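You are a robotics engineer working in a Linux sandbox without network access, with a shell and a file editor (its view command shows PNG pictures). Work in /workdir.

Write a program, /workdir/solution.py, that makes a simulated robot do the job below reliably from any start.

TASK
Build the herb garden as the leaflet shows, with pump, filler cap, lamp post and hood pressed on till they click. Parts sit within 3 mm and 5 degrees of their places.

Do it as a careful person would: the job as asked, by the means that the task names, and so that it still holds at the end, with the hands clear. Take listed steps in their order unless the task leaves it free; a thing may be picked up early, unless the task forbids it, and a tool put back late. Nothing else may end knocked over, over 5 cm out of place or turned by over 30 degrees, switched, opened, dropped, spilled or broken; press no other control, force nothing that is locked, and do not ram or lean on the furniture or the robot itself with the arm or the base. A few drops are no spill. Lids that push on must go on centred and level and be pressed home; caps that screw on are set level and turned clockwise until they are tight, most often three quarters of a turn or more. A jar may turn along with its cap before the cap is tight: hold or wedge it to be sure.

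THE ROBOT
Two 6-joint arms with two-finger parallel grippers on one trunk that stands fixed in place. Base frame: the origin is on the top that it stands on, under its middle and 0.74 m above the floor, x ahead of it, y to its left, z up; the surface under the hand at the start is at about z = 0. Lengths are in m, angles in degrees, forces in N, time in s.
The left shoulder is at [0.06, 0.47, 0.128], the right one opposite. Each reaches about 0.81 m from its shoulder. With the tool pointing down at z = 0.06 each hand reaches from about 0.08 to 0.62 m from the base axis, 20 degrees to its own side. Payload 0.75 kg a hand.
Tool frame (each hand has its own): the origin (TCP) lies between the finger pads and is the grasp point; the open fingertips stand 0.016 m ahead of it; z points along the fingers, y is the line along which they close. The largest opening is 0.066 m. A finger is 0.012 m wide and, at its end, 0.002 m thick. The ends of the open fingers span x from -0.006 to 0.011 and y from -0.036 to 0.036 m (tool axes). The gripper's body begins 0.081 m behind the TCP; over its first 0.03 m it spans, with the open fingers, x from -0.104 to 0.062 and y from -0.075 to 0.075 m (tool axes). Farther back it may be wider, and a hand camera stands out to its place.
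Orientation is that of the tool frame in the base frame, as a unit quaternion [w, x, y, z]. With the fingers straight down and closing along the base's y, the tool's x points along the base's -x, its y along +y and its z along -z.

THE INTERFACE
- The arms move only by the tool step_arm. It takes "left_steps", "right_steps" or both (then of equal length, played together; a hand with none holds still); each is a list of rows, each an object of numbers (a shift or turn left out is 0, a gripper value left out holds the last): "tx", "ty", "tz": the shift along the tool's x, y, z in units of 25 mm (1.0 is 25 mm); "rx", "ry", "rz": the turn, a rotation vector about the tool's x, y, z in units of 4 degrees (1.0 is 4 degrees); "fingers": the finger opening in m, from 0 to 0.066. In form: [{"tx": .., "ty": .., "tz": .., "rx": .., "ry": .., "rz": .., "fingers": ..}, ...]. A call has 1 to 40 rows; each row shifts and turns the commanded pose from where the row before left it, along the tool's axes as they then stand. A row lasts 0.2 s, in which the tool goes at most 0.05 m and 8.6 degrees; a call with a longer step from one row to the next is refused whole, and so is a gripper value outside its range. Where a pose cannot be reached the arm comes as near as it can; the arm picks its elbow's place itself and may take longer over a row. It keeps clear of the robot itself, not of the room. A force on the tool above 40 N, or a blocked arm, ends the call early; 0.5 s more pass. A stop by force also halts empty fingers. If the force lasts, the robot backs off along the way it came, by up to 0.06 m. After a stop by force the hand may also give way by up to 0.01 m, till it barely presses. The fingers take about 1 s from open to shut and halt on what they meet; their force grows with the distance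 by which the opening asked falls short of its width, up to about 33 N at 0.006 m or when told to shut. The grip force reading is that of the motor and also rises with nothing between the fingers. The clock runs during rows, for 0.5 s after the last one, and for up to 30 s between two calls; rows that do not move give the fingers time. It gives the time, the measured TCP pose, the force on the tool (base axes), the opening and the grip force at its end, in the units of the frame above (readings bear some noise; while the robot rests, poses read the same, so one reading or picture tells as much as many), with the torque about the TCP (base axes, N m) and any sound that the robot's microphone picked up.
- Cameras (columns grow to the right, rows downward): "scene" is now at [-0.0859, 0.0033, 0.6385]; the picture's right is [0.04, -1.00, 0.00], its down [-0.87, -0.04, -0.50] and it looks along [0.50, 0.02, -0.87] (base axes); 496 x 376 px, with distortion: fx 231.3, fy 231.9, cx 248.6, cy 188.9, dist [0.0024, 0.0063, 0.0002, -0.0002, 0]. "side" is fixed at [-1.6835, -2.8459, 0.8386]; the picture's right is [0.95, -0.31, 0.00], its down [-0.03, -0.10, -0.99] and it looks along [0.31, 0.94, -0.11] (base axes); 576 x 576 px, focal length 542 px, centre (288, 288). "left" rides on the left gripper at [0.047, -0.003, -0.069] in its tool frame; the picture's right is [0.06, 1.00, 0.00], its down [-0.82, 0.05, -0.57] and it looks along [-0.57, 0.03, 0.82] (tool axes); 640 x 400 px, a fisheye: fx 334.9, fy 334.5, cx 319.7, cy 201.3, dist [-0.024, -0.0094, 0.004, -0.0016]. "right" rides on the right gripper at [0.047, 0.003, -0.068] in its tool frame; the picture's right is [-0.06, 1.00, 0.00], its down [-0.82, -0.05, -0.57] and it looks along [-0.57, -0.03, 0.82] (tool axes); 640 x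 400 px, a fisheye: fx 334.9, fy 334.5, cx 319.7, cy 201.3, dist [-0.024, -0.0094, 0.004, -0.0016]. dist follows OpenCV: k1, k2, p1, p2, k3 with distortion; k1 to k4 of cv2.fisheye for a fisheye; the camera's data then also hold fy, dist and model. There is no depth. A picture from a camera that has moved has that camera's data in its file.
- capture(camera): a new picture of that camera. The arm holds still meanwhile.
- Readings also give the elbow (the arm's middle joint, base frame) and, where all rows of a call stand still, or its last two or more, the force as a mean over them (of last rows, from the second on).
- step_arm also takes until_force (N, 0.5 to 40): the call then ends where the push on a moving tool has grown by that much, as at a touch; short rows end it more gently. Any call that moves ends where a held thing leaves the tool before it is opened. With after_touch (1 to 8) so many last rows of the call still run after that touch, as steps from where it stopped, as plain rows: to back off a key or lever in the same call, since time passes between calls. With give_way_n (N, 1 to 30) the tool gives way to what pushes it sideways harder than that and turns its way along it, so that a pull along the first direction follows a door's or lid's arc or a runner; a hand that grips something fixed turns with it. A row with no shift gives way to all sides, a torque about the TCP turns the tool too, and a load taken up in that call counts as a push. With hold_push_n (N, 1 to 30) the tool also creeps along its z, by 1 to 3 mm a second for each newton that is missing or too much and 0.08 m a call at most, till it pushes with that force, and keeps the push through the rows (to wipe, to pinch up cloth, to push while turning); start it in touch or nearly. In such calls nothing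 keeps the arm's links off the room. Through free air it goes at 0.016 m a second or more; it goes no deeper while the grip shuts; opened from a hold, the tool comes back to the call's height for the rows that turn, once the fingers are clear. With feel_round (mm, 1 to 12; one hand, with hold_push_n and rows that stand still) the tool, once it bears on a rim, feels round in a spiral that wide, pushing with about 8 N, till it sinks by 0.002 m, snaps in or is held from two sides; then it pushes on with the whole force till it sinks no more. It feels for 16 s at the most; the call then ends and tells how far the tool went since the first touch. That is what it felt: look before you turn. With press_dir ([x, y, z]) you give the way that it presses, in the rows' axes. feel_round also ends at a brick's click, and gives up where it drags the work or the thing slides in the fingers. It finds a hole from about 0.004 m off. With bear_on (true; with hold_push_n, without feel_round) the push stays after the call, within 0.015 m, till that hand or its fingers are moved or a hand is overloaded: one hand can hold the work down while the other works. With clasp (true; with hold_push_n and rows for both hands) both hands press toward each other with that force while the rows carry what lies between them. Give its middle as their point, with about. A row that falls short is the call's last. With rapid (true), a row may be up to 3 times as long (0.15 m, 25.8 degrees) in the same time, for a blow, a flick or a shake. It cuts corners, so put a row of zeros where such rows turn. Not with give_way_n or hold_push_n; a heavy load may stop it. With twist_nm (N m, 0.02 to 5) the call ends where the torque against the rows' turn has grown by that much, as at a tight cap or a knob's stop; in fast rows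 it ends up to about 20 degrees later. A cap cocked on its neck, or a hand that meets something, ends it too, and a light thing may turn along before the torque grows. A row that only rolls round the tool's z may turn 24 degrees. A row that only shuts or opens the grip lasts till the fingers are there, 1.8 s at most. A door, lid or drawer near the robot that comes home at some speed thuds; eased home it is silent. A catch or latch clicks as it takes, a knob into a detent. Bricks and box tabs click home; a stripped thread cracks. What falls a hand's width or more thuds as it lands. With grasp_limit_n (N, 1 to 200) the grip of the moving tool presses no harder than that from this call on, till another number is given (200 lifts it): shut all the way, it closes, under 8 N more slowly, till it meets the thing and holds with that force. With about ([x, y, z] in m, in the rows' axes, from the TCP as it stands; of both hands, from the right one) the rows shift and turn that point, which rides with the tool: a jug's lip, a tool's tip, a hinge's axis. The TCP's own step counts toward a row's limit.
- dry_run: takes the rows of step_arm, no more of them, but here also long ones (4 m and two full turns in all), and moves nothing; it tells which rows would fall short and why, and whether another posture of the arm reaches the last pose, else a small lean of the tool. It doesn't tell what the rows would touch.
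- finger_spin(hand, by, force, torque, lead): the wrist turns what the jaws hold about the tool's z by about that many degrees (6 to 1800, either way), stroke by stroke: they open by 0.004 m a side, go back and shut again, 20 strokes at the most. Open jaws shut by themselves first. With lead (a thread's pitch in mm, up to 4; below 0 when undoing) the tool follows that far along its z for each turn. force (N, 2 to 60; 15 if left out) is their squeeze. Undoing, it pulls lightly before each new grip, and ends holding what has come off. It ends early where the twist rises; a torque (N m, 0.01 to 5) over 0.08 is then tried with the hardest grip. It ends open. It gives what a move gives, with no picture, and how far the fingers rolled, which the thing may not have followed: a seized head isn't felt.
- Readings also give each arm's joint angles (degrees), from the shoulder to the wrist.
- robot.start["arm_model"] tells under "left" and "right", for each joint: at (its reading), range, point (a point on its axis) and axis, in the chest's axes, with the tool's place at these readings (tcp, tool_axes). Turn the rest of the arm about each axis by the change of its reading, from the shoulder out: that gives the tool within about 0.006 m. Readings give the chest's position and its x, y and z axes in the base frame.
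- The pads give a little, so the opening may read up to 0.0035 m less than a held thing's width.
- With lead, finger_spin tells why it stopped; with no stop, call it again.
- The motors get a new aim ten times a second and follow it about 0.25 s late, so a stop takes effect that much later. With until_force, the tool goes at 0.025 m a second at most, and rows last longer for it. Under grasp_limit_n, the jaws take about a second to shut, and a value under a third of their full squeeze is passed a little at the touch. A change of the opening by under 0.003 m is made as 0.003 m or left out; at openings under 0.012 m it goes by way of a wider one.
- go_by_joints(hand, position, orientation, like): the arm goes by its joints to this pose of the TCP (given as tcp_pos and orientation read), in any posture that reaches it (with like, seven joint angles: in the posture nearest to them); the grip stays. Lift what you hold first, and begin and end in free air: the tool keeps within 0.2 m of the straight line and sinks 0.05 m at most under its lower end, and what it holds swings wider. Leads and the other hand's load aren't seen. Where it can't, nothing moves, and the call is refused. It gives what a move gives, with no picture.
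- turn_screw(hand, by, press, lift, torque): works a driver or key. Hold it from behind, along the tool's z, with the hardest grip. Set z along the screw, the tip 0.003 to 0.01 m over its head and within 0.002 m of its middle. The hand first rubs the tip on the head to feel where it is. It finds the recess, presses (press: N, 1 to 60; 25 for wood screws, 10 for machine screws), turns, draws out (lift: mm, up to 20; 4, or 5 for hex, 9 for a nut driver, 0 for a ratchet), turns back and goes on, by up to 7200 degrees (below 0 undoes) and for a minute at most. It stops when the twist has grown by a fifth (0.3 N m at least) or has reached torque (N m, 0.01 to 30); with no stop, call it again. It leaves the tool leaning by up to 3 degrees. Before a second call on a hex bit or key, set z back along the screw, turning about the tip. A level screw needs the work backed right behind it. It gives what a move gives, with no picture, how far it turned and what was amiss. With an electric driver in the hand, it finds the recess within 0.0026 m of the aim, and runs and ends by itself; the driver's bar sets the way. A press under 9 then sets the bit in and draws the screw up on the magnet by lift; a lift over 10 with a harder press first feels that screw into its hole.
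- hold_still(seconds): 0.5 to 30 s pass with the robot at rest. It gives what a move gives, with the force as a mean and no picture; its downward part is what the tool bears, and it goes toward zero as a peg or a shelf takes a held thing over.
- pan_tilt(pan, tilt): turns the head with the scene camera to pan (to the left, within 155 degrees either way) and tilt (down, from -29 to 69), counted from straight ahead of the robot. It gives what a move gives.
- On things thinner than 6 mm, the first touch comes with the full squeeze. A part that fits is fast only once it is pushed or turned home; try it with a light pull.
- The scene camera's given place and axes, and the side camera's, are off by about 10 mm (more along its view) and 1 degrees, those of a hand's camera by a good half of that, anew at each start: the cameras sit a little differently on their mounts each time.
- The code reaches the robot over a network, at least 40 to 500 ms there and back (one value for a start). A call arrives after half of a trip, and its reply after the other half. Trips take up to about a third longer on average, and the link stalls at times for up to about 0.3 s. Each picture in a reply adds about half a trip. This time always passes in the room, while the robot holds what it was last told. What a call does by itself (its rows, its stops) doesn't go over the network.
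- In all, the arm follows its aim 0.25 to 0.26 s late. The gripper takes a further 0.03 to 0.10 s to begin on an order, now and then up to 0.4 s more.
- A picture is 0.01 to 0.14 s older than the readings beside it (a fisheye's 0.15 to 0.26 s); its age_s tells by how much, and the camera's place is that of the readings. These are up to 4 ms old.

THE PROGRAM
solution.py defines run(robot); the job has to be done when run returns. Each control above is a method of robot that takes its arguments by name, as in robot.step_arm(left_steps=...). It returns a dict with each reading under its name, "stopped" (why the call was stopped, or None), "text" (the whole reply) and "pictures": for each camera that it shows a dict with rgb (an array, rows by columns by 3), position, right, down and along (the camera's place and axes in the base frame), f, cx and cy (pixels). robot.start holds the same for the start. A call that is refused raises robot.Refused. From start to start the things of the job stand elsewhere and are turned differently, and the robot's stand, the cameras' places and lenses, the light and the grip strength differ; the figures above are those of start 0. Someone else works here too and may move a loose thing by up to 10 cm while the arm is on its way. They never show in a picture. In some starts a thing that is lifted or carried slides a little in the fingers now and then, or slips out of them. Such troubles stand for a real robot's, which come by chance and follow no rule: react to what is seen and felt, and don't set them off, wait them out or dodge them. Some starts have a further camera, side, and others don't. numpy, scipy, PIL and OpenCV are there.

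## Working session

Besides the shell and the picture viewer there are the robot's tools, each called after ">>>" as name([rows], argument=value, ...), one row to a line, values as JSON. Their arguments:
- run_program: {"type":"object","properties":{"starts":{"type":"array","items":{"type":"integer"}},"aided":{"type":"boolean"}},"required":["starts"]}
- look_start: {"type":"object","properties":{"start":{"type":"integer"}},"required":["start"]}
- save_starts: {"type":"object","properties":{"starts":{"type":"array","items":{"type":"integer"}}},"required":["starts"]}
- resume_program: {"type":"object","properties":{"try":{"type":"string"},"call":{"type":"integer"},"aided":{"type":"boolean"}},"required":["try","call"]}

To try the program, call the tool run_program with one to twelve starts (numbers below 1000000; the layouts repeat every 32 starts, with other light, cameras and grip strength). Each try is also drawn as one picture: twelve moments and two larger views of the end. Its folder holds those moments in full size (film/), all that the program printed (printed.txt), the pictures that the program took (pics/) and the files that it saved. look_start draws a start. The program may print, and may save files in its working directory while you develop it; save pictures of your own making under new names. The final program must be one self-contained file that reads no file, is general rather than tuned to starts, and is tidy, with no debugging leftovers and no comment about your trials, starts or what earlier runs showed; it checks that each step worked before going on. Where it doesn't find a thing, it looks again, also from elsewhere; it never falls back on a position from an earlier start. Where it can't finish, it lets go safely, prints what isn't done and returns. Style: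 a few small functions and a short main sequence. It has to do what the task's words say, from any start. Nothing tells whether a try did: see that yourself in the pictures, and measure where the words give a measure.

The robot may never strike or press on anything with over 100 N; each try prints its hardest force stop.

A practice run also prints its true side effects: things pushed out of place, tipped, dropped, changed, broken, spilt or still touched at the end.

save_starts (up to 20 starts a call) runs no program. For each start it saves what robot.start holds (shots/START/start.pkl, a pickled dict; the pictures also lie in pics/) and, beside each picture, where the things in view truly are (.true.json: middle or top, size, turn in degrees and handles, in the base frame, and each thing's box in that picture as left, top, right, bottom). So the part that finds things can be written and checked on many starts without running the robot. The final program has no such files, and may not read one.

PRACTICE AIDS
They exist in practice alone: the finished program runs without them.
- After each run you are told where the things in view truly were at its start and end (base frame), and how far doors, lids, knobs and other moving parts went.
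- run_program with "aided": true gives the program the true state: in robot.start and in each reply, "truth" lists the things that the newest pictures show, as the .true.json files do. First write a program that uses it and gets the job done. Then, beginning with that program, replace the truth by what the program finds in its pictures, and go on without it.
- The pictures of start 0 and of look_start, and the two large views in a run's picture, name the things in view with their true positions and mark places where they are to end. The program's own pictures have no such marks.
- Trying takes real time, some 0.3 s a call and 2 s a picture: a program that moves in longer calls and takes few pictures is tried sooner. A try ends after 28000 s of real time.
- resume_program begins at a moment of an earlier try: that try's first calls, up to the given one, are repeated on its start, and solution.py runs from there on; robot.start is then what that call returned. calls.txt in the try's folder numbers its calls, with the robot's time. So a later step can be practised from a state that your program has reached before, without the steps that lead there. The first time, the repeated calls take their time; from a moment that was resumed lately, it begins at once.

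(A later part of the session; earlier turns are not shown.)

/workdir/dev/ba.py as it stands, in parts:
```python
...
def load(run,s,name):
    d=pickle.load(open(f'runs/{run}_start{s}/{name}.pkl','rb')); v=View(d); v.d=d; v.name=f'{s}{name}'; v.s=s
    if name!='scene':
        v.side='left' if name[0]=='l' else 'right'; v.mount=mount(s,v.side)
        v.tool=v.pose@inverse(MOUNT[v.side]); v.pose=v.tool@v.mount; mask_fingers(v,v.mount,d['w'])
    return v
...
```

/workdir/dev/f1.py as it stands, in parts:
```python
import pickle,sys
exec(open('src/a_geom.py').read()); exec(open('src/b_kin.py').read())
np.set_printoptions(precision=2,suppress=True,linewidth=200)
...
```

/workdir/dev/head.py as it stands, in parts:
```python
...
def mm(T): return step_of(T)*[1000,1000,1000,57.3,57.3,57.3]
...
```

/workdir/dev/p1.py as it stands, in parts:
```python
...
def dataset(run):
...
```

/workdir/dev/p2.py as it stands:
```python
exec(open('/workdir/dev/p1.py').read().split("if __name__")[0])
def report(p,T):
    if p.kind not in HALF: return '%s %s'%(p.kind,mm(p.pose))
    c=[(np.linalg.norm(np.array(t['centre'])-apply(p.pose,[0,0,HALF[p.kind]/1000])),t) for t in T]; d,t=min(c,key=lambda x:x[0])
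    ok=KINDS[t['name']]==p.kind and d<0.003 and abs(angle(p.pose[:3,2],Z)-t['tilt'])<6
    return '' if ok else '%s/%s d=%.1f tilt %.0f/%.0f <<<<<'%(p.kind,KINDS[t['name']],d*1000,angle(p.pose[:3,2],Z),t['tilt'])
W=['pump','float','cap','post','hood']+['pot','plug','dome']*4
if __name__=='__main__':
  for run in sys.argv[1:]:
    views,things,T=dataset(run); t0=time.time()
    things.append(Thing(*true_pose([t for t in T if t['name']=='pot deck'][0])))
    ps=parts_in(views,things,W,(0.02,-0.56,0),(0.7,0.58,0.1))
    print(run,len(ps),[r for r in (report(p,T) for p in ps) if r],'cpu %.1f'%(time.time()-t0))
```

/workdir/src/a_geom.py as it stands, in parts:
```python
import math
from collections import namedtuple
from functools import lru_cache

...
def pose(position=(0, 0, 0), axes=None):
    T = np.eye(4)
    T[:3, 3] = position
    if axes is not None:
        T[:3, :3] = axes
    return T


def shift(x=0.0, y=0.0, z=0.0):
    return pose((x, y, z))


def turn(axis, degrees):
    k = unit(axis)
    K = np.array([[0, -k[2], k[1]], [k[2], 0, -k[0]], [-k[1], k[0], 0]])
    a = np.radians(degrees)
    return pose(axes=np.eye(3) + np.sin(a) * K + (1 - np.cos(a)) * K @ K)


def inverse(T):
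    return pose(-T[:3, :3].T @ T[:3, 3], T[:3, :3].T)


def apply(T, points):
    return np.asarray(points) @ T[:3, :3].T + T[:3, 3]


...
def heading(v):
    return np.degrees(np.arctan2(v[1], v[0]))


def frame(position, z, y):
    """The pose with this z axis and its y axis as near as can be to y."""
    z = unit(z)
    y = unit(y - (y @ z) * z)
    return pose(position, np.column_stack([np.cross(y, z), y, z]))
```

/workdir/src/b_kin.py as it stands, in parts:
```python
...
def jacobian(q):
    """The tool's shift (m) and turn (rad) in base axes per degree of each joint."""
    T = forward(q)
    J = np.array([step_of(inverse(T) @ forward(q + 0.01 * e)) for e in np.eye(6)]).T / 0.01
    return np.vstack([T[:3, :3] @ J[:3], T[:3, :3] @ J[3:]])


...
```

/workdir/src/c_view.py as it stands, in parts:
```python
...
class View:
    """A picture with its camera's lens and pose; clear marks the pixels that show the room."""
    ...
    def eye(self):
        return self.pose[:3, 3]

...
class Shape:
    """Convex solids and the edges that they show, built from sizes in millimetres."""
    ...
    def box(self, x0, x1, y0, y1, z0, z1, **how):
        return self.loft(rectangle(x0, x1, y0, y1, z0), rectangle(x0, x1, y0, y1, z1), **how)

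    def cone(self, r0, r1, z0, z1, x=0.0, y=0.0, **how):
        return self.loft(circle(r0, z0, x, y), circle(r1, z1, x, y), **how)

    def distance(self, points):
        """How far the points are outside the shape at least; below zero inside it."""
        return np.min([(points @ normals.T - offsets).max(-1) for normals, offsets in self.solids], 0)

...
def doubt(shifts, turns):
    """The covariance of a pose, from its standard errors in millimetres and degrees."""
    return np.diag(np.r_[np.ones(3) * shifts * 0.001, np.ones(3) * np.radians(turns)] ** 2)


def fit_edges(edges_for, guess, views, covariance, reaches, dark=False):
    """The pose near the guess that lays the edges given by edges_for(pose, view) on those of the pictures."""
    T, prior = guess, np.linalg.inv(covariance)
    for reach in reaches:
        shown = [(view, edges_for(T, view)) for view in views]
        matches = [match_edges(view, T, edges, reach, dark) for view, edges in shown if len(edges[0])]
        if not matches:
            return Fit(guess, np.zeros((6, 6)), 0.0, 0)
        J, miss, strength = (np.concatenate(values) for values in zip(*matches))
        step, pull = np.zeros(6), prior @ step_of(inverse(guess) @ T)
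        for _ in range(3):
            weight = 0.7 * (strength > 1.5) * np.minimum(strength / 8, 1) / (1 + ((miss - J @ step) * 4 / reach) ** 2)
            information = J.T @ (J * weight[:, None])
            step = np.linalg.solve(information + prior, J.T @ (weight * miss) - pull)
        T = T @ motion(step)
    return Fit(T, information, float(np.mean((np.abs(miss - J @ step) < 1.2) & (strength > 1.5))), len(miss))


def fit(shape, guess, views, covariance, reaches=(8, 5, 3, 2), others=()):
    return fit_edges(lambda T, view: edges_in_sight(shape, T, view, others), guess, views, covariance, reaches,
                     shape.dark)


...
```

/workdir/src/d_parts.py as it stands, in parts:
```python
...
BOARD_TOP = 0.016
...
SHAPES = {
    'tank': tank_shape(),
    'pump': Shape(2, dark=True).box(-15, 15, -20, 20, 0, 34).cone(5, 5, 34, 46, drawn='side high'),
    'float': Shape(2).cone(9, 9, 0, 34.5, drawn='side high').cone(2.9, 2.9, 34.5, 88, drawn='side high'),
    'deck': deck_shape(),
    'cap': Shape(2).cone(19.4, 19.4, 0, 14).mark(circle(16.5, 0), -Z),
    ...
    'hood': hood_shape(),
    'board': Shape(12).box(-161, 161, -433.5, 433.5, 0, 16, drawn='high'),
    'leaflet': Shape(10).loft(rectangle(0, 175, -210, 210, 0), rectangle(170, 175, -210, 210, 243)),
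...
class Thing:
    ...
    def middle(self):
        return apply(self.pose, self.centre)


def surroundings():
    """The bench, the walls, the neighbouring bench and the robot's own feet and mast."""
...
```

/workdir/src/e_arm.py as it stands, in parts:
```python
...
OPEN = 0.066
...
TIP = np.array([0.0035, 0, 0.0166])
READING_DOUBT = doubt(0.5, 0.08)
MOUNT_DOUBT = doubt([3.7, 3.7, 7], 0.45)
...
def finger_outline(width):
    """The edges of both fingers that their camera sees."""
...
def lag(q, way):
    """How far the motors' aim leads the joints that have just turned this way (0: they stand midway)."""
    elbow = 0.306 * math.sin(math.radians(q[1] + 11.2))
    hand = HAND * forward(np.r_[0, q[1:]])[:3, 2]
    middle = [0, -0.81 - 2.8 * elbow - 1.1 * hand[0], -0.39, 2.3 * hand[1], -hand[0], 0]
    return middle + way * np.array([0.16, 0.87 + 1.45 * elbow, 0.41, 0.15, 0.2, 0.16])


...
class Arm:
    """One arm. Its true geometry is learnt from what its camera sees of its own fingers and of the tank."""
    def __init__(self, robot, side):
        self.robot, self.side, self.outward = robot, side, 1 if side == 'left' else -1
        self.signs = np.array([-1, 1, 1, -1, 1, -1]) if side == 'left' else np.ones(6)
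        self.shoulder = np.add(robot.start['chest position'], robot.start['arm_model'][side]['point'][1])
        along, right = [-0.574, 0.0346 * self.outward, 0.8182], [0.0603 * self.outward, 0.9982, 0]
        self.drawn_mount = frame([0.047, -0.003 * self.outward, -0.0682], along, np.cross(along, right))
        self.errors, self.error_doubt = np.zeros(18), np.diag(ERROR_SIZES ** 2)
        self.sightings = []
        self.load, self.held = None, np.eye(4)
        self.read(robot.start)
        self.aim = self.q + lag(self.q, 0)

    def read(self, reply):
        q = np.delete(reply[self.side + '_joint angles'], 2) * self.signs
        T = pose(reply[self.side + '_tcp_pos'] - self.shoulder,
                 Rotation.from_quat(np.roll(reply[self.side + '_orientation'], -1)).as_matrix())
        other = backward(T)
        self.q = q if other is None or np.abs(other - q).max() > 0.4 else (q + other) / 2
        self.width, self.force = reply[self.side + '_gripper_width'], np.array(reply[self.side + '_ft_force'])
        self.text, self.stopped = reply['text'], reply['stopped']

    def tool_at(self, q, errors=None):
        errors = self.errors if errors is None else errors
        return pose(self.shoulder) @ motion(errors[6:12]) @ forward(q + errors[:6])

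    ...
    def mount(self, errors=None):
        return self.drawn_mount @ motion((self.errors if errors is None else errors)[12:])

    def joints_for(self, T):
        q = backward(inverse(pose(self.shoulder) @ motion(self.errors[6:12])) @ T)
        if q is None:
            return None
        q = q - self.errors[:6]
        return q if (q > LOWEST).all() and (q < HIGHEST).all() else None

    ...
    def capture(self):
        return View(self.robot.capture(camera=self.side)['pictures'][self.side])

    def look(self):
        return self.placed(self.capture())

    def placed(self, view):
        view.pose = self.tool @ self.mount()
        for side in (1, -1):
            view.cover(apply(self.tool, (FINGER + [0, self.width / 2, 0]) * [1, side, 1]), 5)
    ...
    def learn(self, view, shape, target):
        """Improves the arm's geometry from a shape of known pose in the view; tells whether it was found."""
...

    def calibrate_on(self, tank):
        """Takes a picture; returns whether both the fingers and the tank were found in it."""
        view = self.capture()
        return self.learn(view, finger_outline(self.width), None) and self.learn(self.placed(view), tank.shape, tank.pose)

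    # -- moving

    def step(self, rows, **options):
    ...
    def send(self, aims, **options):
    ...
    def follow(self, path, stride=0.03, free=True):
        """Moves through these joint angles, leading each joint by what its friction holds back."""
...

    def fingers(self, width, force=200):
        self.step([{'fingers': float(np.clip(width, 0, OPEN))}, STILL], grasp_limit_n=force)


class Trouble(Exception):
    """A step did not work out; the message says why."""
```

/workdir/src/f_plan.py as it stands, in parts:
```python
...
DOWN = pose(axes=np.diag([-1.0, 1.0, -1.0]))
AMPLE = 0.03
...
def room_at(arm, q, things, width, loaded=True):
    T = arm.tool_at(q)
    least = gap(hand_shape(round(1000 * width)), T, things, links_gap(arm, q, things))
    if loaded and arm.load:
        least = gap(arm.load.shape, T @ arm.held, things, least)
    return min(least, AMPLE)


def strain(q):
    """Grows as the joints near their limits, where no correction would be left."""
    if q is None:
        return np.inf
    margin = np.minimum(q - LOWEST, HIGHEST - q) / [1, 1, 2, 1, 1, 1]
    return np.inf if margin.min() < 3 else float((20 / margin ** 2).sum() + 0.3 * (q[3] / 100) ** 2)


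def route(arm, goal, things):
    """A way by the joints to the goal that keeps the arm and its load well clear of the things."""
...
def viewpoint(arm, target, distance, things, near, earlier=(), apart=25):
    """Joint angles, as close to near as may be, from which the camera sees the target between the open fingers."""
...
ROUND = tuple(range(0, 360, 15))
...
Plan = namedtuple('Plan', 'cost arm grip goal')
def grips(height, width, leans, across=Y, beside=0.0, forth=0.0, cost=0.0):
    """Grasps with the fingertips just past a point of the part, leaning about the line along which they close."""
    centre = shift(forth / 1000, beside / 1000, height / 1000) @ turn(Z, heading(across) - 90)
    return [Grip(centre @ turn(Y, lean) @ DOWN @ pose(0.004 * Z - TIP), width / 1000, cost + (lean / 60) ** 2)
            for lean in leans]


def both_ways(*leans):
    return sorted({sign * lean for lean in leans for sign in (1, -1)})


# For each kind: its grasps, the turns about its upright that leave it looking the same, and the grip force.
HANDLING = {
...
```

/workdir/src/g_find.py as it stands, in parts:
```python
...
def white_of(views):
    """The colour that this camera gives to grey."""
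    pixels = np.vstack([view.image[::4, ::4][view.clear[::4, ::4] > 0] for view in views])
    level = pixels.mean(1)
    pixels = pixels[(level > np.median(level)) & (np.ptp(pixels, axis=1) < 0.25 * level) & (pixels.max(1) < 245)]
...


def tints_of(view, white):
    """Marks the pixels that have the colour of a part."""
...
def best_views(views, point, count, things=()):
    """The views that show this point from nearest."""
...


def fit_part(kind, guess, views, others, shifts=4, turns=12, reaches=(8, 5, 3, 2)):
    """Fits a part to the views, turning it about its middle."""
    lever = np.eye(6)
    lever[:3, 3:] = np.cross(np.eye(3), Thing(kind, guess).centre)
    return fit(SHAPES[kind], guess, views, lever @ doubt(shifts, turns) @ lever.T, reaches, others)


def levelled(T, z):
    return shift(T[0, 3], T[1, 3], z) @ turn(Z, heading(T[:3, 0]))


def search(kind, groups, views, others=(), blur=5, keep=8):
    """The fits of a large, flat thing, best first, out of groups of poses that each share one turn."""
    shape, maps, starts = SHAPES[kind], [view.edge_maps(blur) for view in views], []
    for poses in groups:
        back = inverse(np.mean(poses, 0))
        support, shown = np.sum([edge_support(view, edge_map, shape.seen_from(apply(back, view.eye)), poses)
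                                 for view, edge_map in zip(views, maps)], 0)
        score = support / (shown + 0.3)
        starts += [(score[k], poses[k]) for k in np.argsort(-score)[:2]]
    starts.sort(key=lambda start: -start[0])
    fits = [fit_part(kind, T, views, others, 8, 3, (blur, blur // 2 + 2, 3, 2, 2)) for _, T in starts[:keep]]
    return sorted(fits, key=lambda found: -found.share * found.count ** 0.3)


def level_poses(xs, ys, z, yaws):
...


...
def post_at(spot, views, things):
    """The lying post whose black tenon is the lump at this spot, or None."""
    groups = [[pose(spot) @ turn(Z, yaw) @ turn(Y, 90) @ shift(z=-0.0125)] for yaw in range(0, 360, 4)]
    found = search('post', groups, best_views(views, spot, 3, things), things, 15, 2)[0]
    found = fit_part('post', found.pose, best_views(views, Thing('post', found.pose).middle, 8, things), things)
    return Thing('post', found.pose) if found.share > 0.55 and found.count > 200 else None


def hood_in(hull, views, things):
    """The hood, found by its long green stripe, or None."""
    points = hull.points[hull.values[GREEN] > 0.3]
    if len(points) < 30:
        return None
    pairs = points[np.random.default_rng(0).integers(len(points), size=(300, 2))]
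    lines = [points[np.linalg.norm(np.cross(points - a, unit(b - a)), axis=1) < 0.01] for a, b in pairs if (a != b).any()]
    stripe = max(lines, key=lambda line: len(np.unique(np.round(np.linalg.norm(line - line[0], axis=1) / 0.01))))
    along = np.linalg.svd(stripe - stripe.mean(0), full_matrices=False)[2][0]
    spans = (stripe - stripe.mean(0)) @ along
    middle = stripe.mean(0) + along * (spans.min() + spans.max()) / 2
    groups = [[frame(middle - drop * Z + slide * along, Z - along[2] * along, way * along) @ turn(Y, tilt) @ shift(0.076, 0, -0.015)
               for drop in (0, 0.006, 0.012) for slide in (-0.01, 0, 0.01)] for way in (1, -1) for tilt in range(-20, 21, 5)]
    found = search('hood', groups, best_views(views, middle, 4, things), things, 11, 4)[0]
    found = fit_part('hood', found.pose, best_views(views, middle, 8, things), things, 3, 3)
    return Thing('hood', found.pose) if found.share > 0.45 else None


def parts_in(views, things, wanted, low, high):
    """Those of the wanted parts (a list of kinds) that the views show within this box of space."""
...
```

```bash
cd /workdir
python - <<'EOF'
import re
s=open('src/e_arm.py').read()
s=s.replace("READING_DOUBT =","STIFFNESS = np.array([100, 270, 370, 55, 130, 30.0])\nREADING_DOUBT =",1)
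s=s.replace("        self.load, self.held = None, np.eye(4)\n","        self.load, self.held = None, np.eye(4)\n        self.white, self.clicks = None, 0\n")
s=s.replace("""        self.text, self.stopped = reply['text'], reply['stopped']
""","""        self.stopped = reply['stopped']
        self.clicks += len(re.findall(r'heard:.*(snap|click)', reply['text']))
        if self.load:
            self.load.pose = self.tool @ self.held
""")
s=s.replace("""        return self.placed(self.capture())

    def placed(self, view):
        view.pose = self.tool @ self.mount()
""","""        return self.placed(self.capture())

    def placed(self, view):
        view.q, view.pose = self.q, self.tool @ self.mount()
""")
s=s.replace('''    def calibrate_on(self, tank):
        """Takes a picture; returns whether both the fingers and the tank were found in it."""
        view = self.capture()
        return self.learn(view, finger_outline(self.width), None) and self.learn(self.placed(view), tank.shape, tank.pose)
''','''    def calibrate_on(self, tank):
        """Takes a picture and learns from the fingers and the tank in it."""
        view = self.capture()
        if self.learn(view, finger_outline(self.width), None):
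            self.learn(self.placed(view), tank.shape, tank.pose)
        return self.placed(view)
''')
s=s.replace('''    def fingers(self''','''    def short_of(self, T):
        """How far the fingertips are above where they would be in this pose."""
        return apply(self.tool, TIP)[2] - apply(T, TIP)[2]

    def press(self, T, force):
        """Bears straight down with about this force, keeping over the pose T."""
        q = self.joints_for(shift(z=self.short_of(T)) @ T)
        q = self.q if q is None else q
        lead = -force * np.degrees(np.degrees(jacobian(q)[2])) / STIFFNESS
        self.send([q + lag(q, np.clip(lead / 0.3, -1, 1)) + lead])

    def fingers(self''')
open('src/e_arm.py','w').write(s)
s=open('src/a_geom.py').read().replace("import math\n","import math\nimport re\n"); open('src/a_geom.py','w').write(s)

s=open('src/c_view.py').read()
s=s.replace('''def fit_edges(''','''def carried(covariance, T):
    """The covariance of a pose, given that of another pose T that is fixed in its frame."""
    R = T[:3, :3]
    lever = np.block([[R, np.cross(np.eye(3), T[:3, 3]) @ R], [np.zeros((3, 3)), R]])
    return lever @ covariance @ lever.T


def fit_edges(''')
open('src/c_view.py','w').write(s)
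s=open('src/g_find.py').read()
a=s.index('    """Fits a part to the views, turning'); b=s.index('def levelled')
s=s[:a]+'''    """Fits a part to the views; shifts and turns tell how far off the guess may be, in base axes about its middle."""
    covariance = carried(doubt(shifts, turns), pose(Thing(kind, guess).centre, guess[:3, :3].T))
    return fit(SHAPES[kind], guess, views, covariance, reaches, others)


'''+s[b:]
s=s.replace("fit_part(kind, T, views, others, 8, 3, (blur,","fit_part(kind, T, views, others, (10, 10, 3), (tilt, tilt, 4), (blur,").replace("others=(), blur=5, keep=8):","others=(), blur=5, keep=8, tilt=0.5):").replace("things, 11, 4)[0]","things, 11, 4, 3)[0]").replace("things, 15, 2)[0]","things, 15, 2, 2)[0]")
open('src/g_find.py','w').write(s)

s=open('src/f_plan.py').read()
a=s.index('# For each kind: its grasps')
s=s[:a]+'''ANY_LEAN = both_ways(0, 12, 24, 36, 45, 54, 63, 75, 90)
Handling = namedtuple('Handling', 'grips turns alike force rests')

# For each kind: its grasps and their turns about its upright, the turns that leave it looking the same,
# the grip force, and the tilts at which it can be set down.
HANDLING = {
    'pump': Handling(grips(21, 40, ANY_LEAN) + grips(21, 30, ANY_LEAN, X, cost=0.3), (0, 180), (0, 180), 200, (0, 90)),
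    'float': Handling(grips(78, 6, ANY_LEAN) + grips(24, 18, ANY_LEAN, cost=1), ROUND, ROUND, 200, (0, 90)),
    'deck': Handling(grips(24, 32, both_ways(0, 15, 22, 30, 38)), ROUND, (0,), 200, (0,)),
    'cap': Handling(grips(7.5, 39, ANY_LEAN), ROUND, ROUND, 200, (0, 90)),
    'pot': Handling(grips(47, 47, ANY_LEAN) + grips(20, 33, ANY_LEAN, cost=1), ROUND, ROUND, 15, (0, 102)),
    'plug': Handling(grips(50, 28.4, ANY_LEAN) + grips(30, 26, ANY_LEAN, cost=1), ROUND, ROUND, 6, (0, 87)),
    'dome': Handling(grips(19, 54, ANY_LEAN), ROUND, ROUND, 10, (0, 90)),
    'post': Handling(grips(135, 24, both_ways(45, 55, 65, 75)), (0, 180), (0, 180), 200, ()),
    'hood': Handling(grips(8, 50, both_ways(25, 32, 40), X, -26, -76), (0,), (0,), 200, (0,)),
}
HOVER = 0.04


def opening_for(grip):
    return min(OPEN, grip.width + 0.016)


def reach_cost(arm, T, width, things, rise, limit):
    """How awkward it is to bring the open hand straight down to this pose; infinite if it cannot be done."""
    path = [arm.joints_for(T)]
    cost = strain(path[0])
    if cost < limit:
        path += [arm.joints_for(shift(z=height) @ T) for height in (0.015, rise)]
        cost = max(strain(q) for q in path)
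    least = AMPLE
    for q in path:
        if cost + 0.006 / least >= limit:
            return np.inf
        least = min(least, room_at(arm, q, things, width, loaded=False))
        if least < 0.0012:
            return np.inf
    return cost + 0.006 / least


def cheapest_reach(arm, poses, grip, things, rise, limit):
    """Of these poses of a part, the cost and index of the one at which the grip is most easily made."""
    best = limit, None
    tools = [T @ grip.pose for T in poses]
    usable = [(strain(arm.joints_for(T)) + 8 * T[2, 1] ** 2, index) for index, T in enumerate(tools) if T[2, 2] < 0.1]
    for _, index in sorted(usable):
        slope = 8 * tools[index][2, 1] ** 2
        cost = slope + reach_cost(arm, tools[index], opening_for(grip), things, rise, best[0] - slope)
        if cost < best[0]:
            best = cost, index
    return best


def plan_move(arms, part, goals, things, rise=HOVER, limit=12.0):
    """The easiest way to take the part and bring it to one of the goal poses, or None."""
    handling, best = HANDLING[part.kind], Plan(limit, None, None, None)
    turned = [turn(Z, degrees) for degrees in handling.turns]
    for grip in sorted(handling.grips, key=lambda grip: grip.cost):
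        for arm in arms:
            left = best.cost - grip.cost
            taking, index = cheapest_reach(arm, [part.pose @ T for T in turned], grip, things, HOVER, left)
            if index is not None:
                grasp = grip._replace(pose=turned[index] @ grip.pose)
                putting, index = cheapest_reach(arm, goals, grasp, things, rise, left - taking)
                if index is not None:
                    best = Plan(grip.cost + taking + putting, arm, grasp, goals[index])
    return best if best.arm else None


def free_spots(arm, radius, things):
    """Places on the board or the bench, handy for this arm, with the most room round them."""
    board = next(thing for thing in things if thing.kind == 'board')
    spots = np.array([(x, y * arm.outward, 0) for x in np.arange(0.1, 0.62, 0.015) for y in np.arange(0.1, 0.57, 0.015)])
    outside = (np.abs(apply(inverse(board.pose), spots)) - board.shape.skin.max(0))[:, :2].max(1)
    spots[:, 2] = BOARD_TOP * (outside < 0)
    room = np.min([thing.shape.distance(apply(inverse(thing.pose), spots + height * Z)) for height in (0.005, 0.03)
                   for thing in things if thing is not board and thing.middle[2] > 0], 0) - radius
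    costs = 0.02 / np.clip(room, 1e-4, 0.07) + 5 * np.abs(np.linalg.norm((spots - arm.shoulder)[:, :2], axis=1) - 0.39)
    costs[(np.abs(outside) < radius + 0.004) | (room < 0.01)] = np.inf
    chosen = []
    while len(chosen) < 4 and costs.min() < np.inf:
        chosen.append(spots[np.argmin(costs)])
        costs[np.linalg.norm(spots - chosen[-1], axis=1) < 0.05] = np.inf
    return chosen


def resting_poses(part, spot, tilt):
    """The poses in which the part lies on a spot, tilted so far from its upright."""
    poses = []
    for axis in (X, Y) if part.kind == 'pump' and tilt else (X,):
        lying = turn(axis, tilt) @ pose(-part.centre)
        lying = shift(z=0.0005 - apply(lying, part.shape.skin)[:, 2].min()) @ lying
        for roll in HANDLING[part.kind].alike[::2] if tilt else (0,):
            poses += [pose(spot) @ turn(Z, yaw) @ lying @ turn(Z, roll) for yaw in ROUND[::2 if tilt else 1]]
    return poses
'''
open('src/f_plan.py','w').write(s)
EOF
cat > src/h_job.py <<'EOF'


# ---------------------------------------------------------------- the bench

# Where the left hand stands to look round, seen from the tank: place, bearing, lean and roll.
LOOKOUTS = [((0.025, 0.15, 0.185), -55, 0, -30), ((0.075, 0.02, 0.135), -60, 15, -110), ((0.025, 0, 0.135), -60, 10, 60),
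            ((-0.095, 0.02, 0.185), -75, 0, 75), ((-0.055, 0.1, 0.245), -70, -10, 40), ((0, 0.27, 0.17), -85, 5, 0),
            ((0.02, 0.32, 0.2), -160, 0, 0), ((0.08, 0.43, 0.2), -103, 12, 0), ((0.26, 0.46, 0.2), -130, 0, 0),
            ((0.22, 0.33, 0.17), -122, 10, 0), ((0.14, 0.32, 0.22), -5, -12, 0), ((0.22, 0.38, 0.2), 35, -5, 0),
            ((0.26, 0.26, 0.19), 95, -5, 0), ((0.06, 0.26, 0.22), 80, -8, 0), ((-0.06, 0.19, 0.2), 85, 5, 0),
            ((-0.02, 0.40, 0.23), -10, -8, 0)]
KIT = ['pump', 'float', 'deck', 'cap', 'post', 'hood'] + 4 * ['pot', 'plug', 'dome']
LOW, HIGH = np.array([0.0, -0.56, 0]), np.array([0.7, 0.58, 0.11])


class Bench:
    """The arms and all that is known to stand round them."""

    def __init__(self, robot):
        self.robot = robot
        self.arms = [Arm(robot, 'left'), Arm(robot, 'right')]
        self.things = surroundings()
        self.built = []

    def without(self, *things):
        return [thing for thing in self.things if thing not in things]

    def add(self, kind, T):
        self.things.append(Thing(kind, T))
        return self.things[-1]

    def the(self, kind):
        return next(thing for thing in self.things if thing.kind == kind)

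    def loose(self, kind=None):
        return [thing for thing in self.without(*self.built) if thing.kind in ([kind] if kind else KIT)]

    def missing(self):
        kinds = list(KIT)
        for thing in self.things:
            if thing.kind in kinds:
                kinds.remove(thing.kind)
        return kinds

    # -- getting about

    def move(self, arm, q):
        if q is None:
            raise Trouble('out of reach')
        arm.follow(route(arm, q, self.without(arm.load)))
        if arm.stopped:
            raise Trouble('the %s arm was stopped on its way' % arm.side)

    def park(self, arm):
        q = arm.joints_for(shift(0.27, 0.44 * arm.outward, 0.28) @ DOWN)
        if np.abs(q - arm.q).max() > 8:
            self.move(arm, q)

    def call_on(self, arm):
        for other in self.arms:
            if other is not arm:
                self.park(other)

    # -- looking

    def look_from_above(self):
        """Finds the large things, roughly, with the head's camera."""
        for pan, tilt in ((0, 60), (12, 55), (-12, 65)):
            self.robot.pan_tilt(pan=pan, tilt=tilt)
            view = View(self.robot.capture(camera='scene')['pictures']['scene'])
            places = np.arange(0.15, 0.48, 0.012), np.arange(-0.2, 0.2, 0.012)
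            found = search('tank', level_poses(*places, BOARD_TOP, range(-32, 33, 4)), [view])[0]
            found = fit(SHAPES['tank'], found.pose, [view], doubt(15, 1.2), (4, 3, 2, 2))
            if found.share > 0.5:
                break
        else:
            raise Trouble('the tank is not to be seen')
        tank = self.add('tank', levelled(found.pose, BOARD_TOP))
        self.built.append(tank)
        view.pose = tank.pose @ inverse(found.pose) @ view.pose
        x, y, yaw = *tank.pose[:2, 3], heading(tank.pose[:3, 0])
        boards = level_poses(x + np.arange(0.02, 0.16, 0.01), y + np.arange(-0.1, 0.1, 0.01), 0, yaw + np.arange(-6, 7, 2))
        self.add('board', search('board', boards, [view], [tank])[0].pose)
        leaflets = level_poses(np.arange(0.45, 0.62, 0.012), np.arange(-0.25, 0.25, 0.012), 0, range(-12, 13, 4))
        self.add('leaflet', search('leaflet', leaflets, [view], [tank])[0].pose)

    def look_round(self, arm, look):
        """Pictures of the arm's side of the bench from all round."""
        self.call_on(arm)
        side, views = arm.outward, []
        for (x, y, z), bearing, lean, roll in LOOKOUTS:
            place = pose(apply(self.the('tank').pose, (x, side * y, z)))
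            q = arm.joints_for(place @ turn(Z, side * bearing) @ turn(Y, -lean) @ turn(Z, side * roll) @ DOWN)
            if strain(q) < np.inf and room_at(arm, q, self.things, OPEN) > 0.01:
                self.move(arm, q)
                views.append(look())
        arm.white = white_of(views)
        for view in views:
            view.pose, view.tints = arm.tool_at(view.q) @ arm.mount(), tints_of(view, arm.white)
        return views

    def survey(self):
        """Finds the tank, learns the arms' geometry on it, and finds the parts."""
        unseen = Thing('unseen', np.eye(4), Shape(500).box(0, 740, -600, 600, 0, 110, drawn=''))
        self.things.append(unseen)
        for arm in self.arms:
            self.park(arm)
        self.look_from_above()
        views = []
        for arm in self.arms[::-1]:
            views += self.look_round(arm, lambda: arm.calibrate_on(self.the('tank')))
            if sum(target is not None for _, target, _, _ in arm.sightings) < 4:
                raise Trouble('the %s hand does not see the tank' % arm.side)
        self.things.remove(unseen)
        for thing in self.things:
            if thing.kind == 'fixed':
                thing.pose = shift(*np.mean([arm.errors[6:8] for arm in self.arms], 0))
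        board = self.the('board')
        board.pose = fit_part('board', board.pose, views, self.built, (10, 10, 0.3), (0.05, 0.05, 1), (12, 8, 5, 3)).pose
        self.take_stock(views, LOW, HIGH)

    def take_stock(self, views, low, high):
        """Brings what is known of the loose parts within a box of space up to date with these views."""
        for part in self.loose():
            near = best_views(views, part.middle, 5, self.things)
            if len(near) > 1 and (part.middle > low)[:2].all() and (part.middle < high)[:2].all():
                found = fit_part(part.kind, part.pose, near, self.without(part), 3, 5)
                part.pose = found.pose
                if found.share < 0.42:
                    self.things.remove(part)
        if 'deck' in self.missing():
            self.things += deck_in(views, self.things, low, high)
        self.things += parts_in(views, self.things, self.missing(), np.maximum(low, LOW), np.minimum(high, HIGH))
        for part in self.loose('float'):
            if part.pose[2, 2] > 0.98 and not any(thing.kind == 'stand' for thing in self.things):
                self.add('stand', part.pose)

    def look_about(self, spot):
        """Looks at a spot from several sides and takes stock there."""
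        spot, views = np.r_[spot[:2], min(spot[2], 0.1)], []
        arm = min(self.arms, key=lambda arm: np.linalg.norm(arm.shoulder - spot))
        self.call_on(arm)
        arm.fingers(OPEN)
        for _ in range(6):
            q = viewpoint(arm, spot, 0.25, self.things, arm.q, views)
            if q is not None:
                self.move(arm, q)
                views.append(arm.look())
                views[-1].tints = tints_of(views[-1], arm.white)
        self.take_stock(views, spot - 0.14, spot + 0.14)

    def look_everywhere(self):
        self.take_stock([view for arm in self.arms for view in self.look_round(arm, arm.look)], LOW, HIGH)
EOF
cat >> src/g_find.py <<'EOF'


def deck_in(views, things, low, high):
    """The deck as it lies level within this box of space, in a list; the list is empty if it is not there."""
    low, high = np.maximum(low, (0.1, -0.3, 0)), np.minimum(high, (0.6, 0.3, 1))
    places = np.arange(low[0], high[0], 0.012), np.arange(low[1], high[1], 0.012)
    near = best_views(views, np.r_[(low + high)[:2] / 2, 0.1], 3)
    if not (near and len(places[0]) and len(places[1])):
        return []
    found = search('deck', level_poses(*places, BOARD_TOP, range(-88, 92, 4)), near, things, 17, 6)[0]
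    near = best_views(views, Thing('deck', found.pose).middle, 6, things)
    found = max((fit_part('deck', found.pose @ turn(Z, yaw), near, things, 3, 2) for yaw in (0, 180)), key=merit)
    return [Thing('deck', found.pose)] if found.share > 0.55 else []
EOF
python - <<'EOF'
s=open('/workdir/src/d_parts.py').read()
s=s.replace("    'board':","    'stand': Shape(3).cone(14, 14, 0, 10),\n    'board':"); open('/workdir/src/d_parts.py','w').write(s)
EOF
cat > dev/p4.py <<'EOF'
exec(open("/workdir/dev/p2.py").read().rsplit("if __name__",1)[0])
for run in sys.argv[1:]:
    views,things,T=dataset(run); t0=time.time()
    d=deck_in(views,things,LOW,HIGH); print(run,[mm(x.pose) for x in d],time.time()-t0)
    if d:
        near=best_views(views,d[0].middle,6,things); print([(round(f.share,3),f.count) for f in (fit_part('deck', d[0].pose @ turn(Z, yaw), near, things, 3, 2) for yaw in (0, 180))])
    b=things[-2]; f=fit_part('board', b.pose@shift(0.005,-0.005), views, things[-3:-2], (10, 10, 0.3), (0.05, 0.05, 1), (12, 8, 5, 3)); print('board',f.share,mm(inverse(b.pose)@f.pose))
EOF
python dev/p4.py 009_start4 009_start8 009_start21 009_start28
```

```text
009_start4 [array([440.1 ,  -1.14,  15.38,   0.02,  -0.  ,  -0.05])] 6.83371901512146
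[(0.902, 1566), (0.889, 1564)]
board 0.5507094062007357 [ 0.53  0.28 -1.55 -0.01  0.08  0.04]
009_start8 [array([439.54,  -1.08,  15.79,   0.03,   0.15,   0.07])] 6.77743935585022
[(0.882, 1571), (0.864, 1579)]
board 0.5370831259333001 [ 0.78 -0.11 -1.57  0.03 -0.03 -0.02]
009_start21 [array([440.49,  -1.07,  14.93,   0.18,  -0.15,   0.2 ])] 7.03160548210144
[(0.919, 1489), (0.907, 1488)]
board 0.5454545454545454 [ 0.58  0.03 -1.69  0.06  0.02  0.02]
009_start28 [array([439.82,  -0.78,  15.48,  -0.05,   0.07,  -0.08])] 7.457788705825806
[(0.889, 1516), (0.87, 1527)]
board 0.5207305034550839 [ 0.59 -0.22 -1.67  0.01  0.05  0.03]
```

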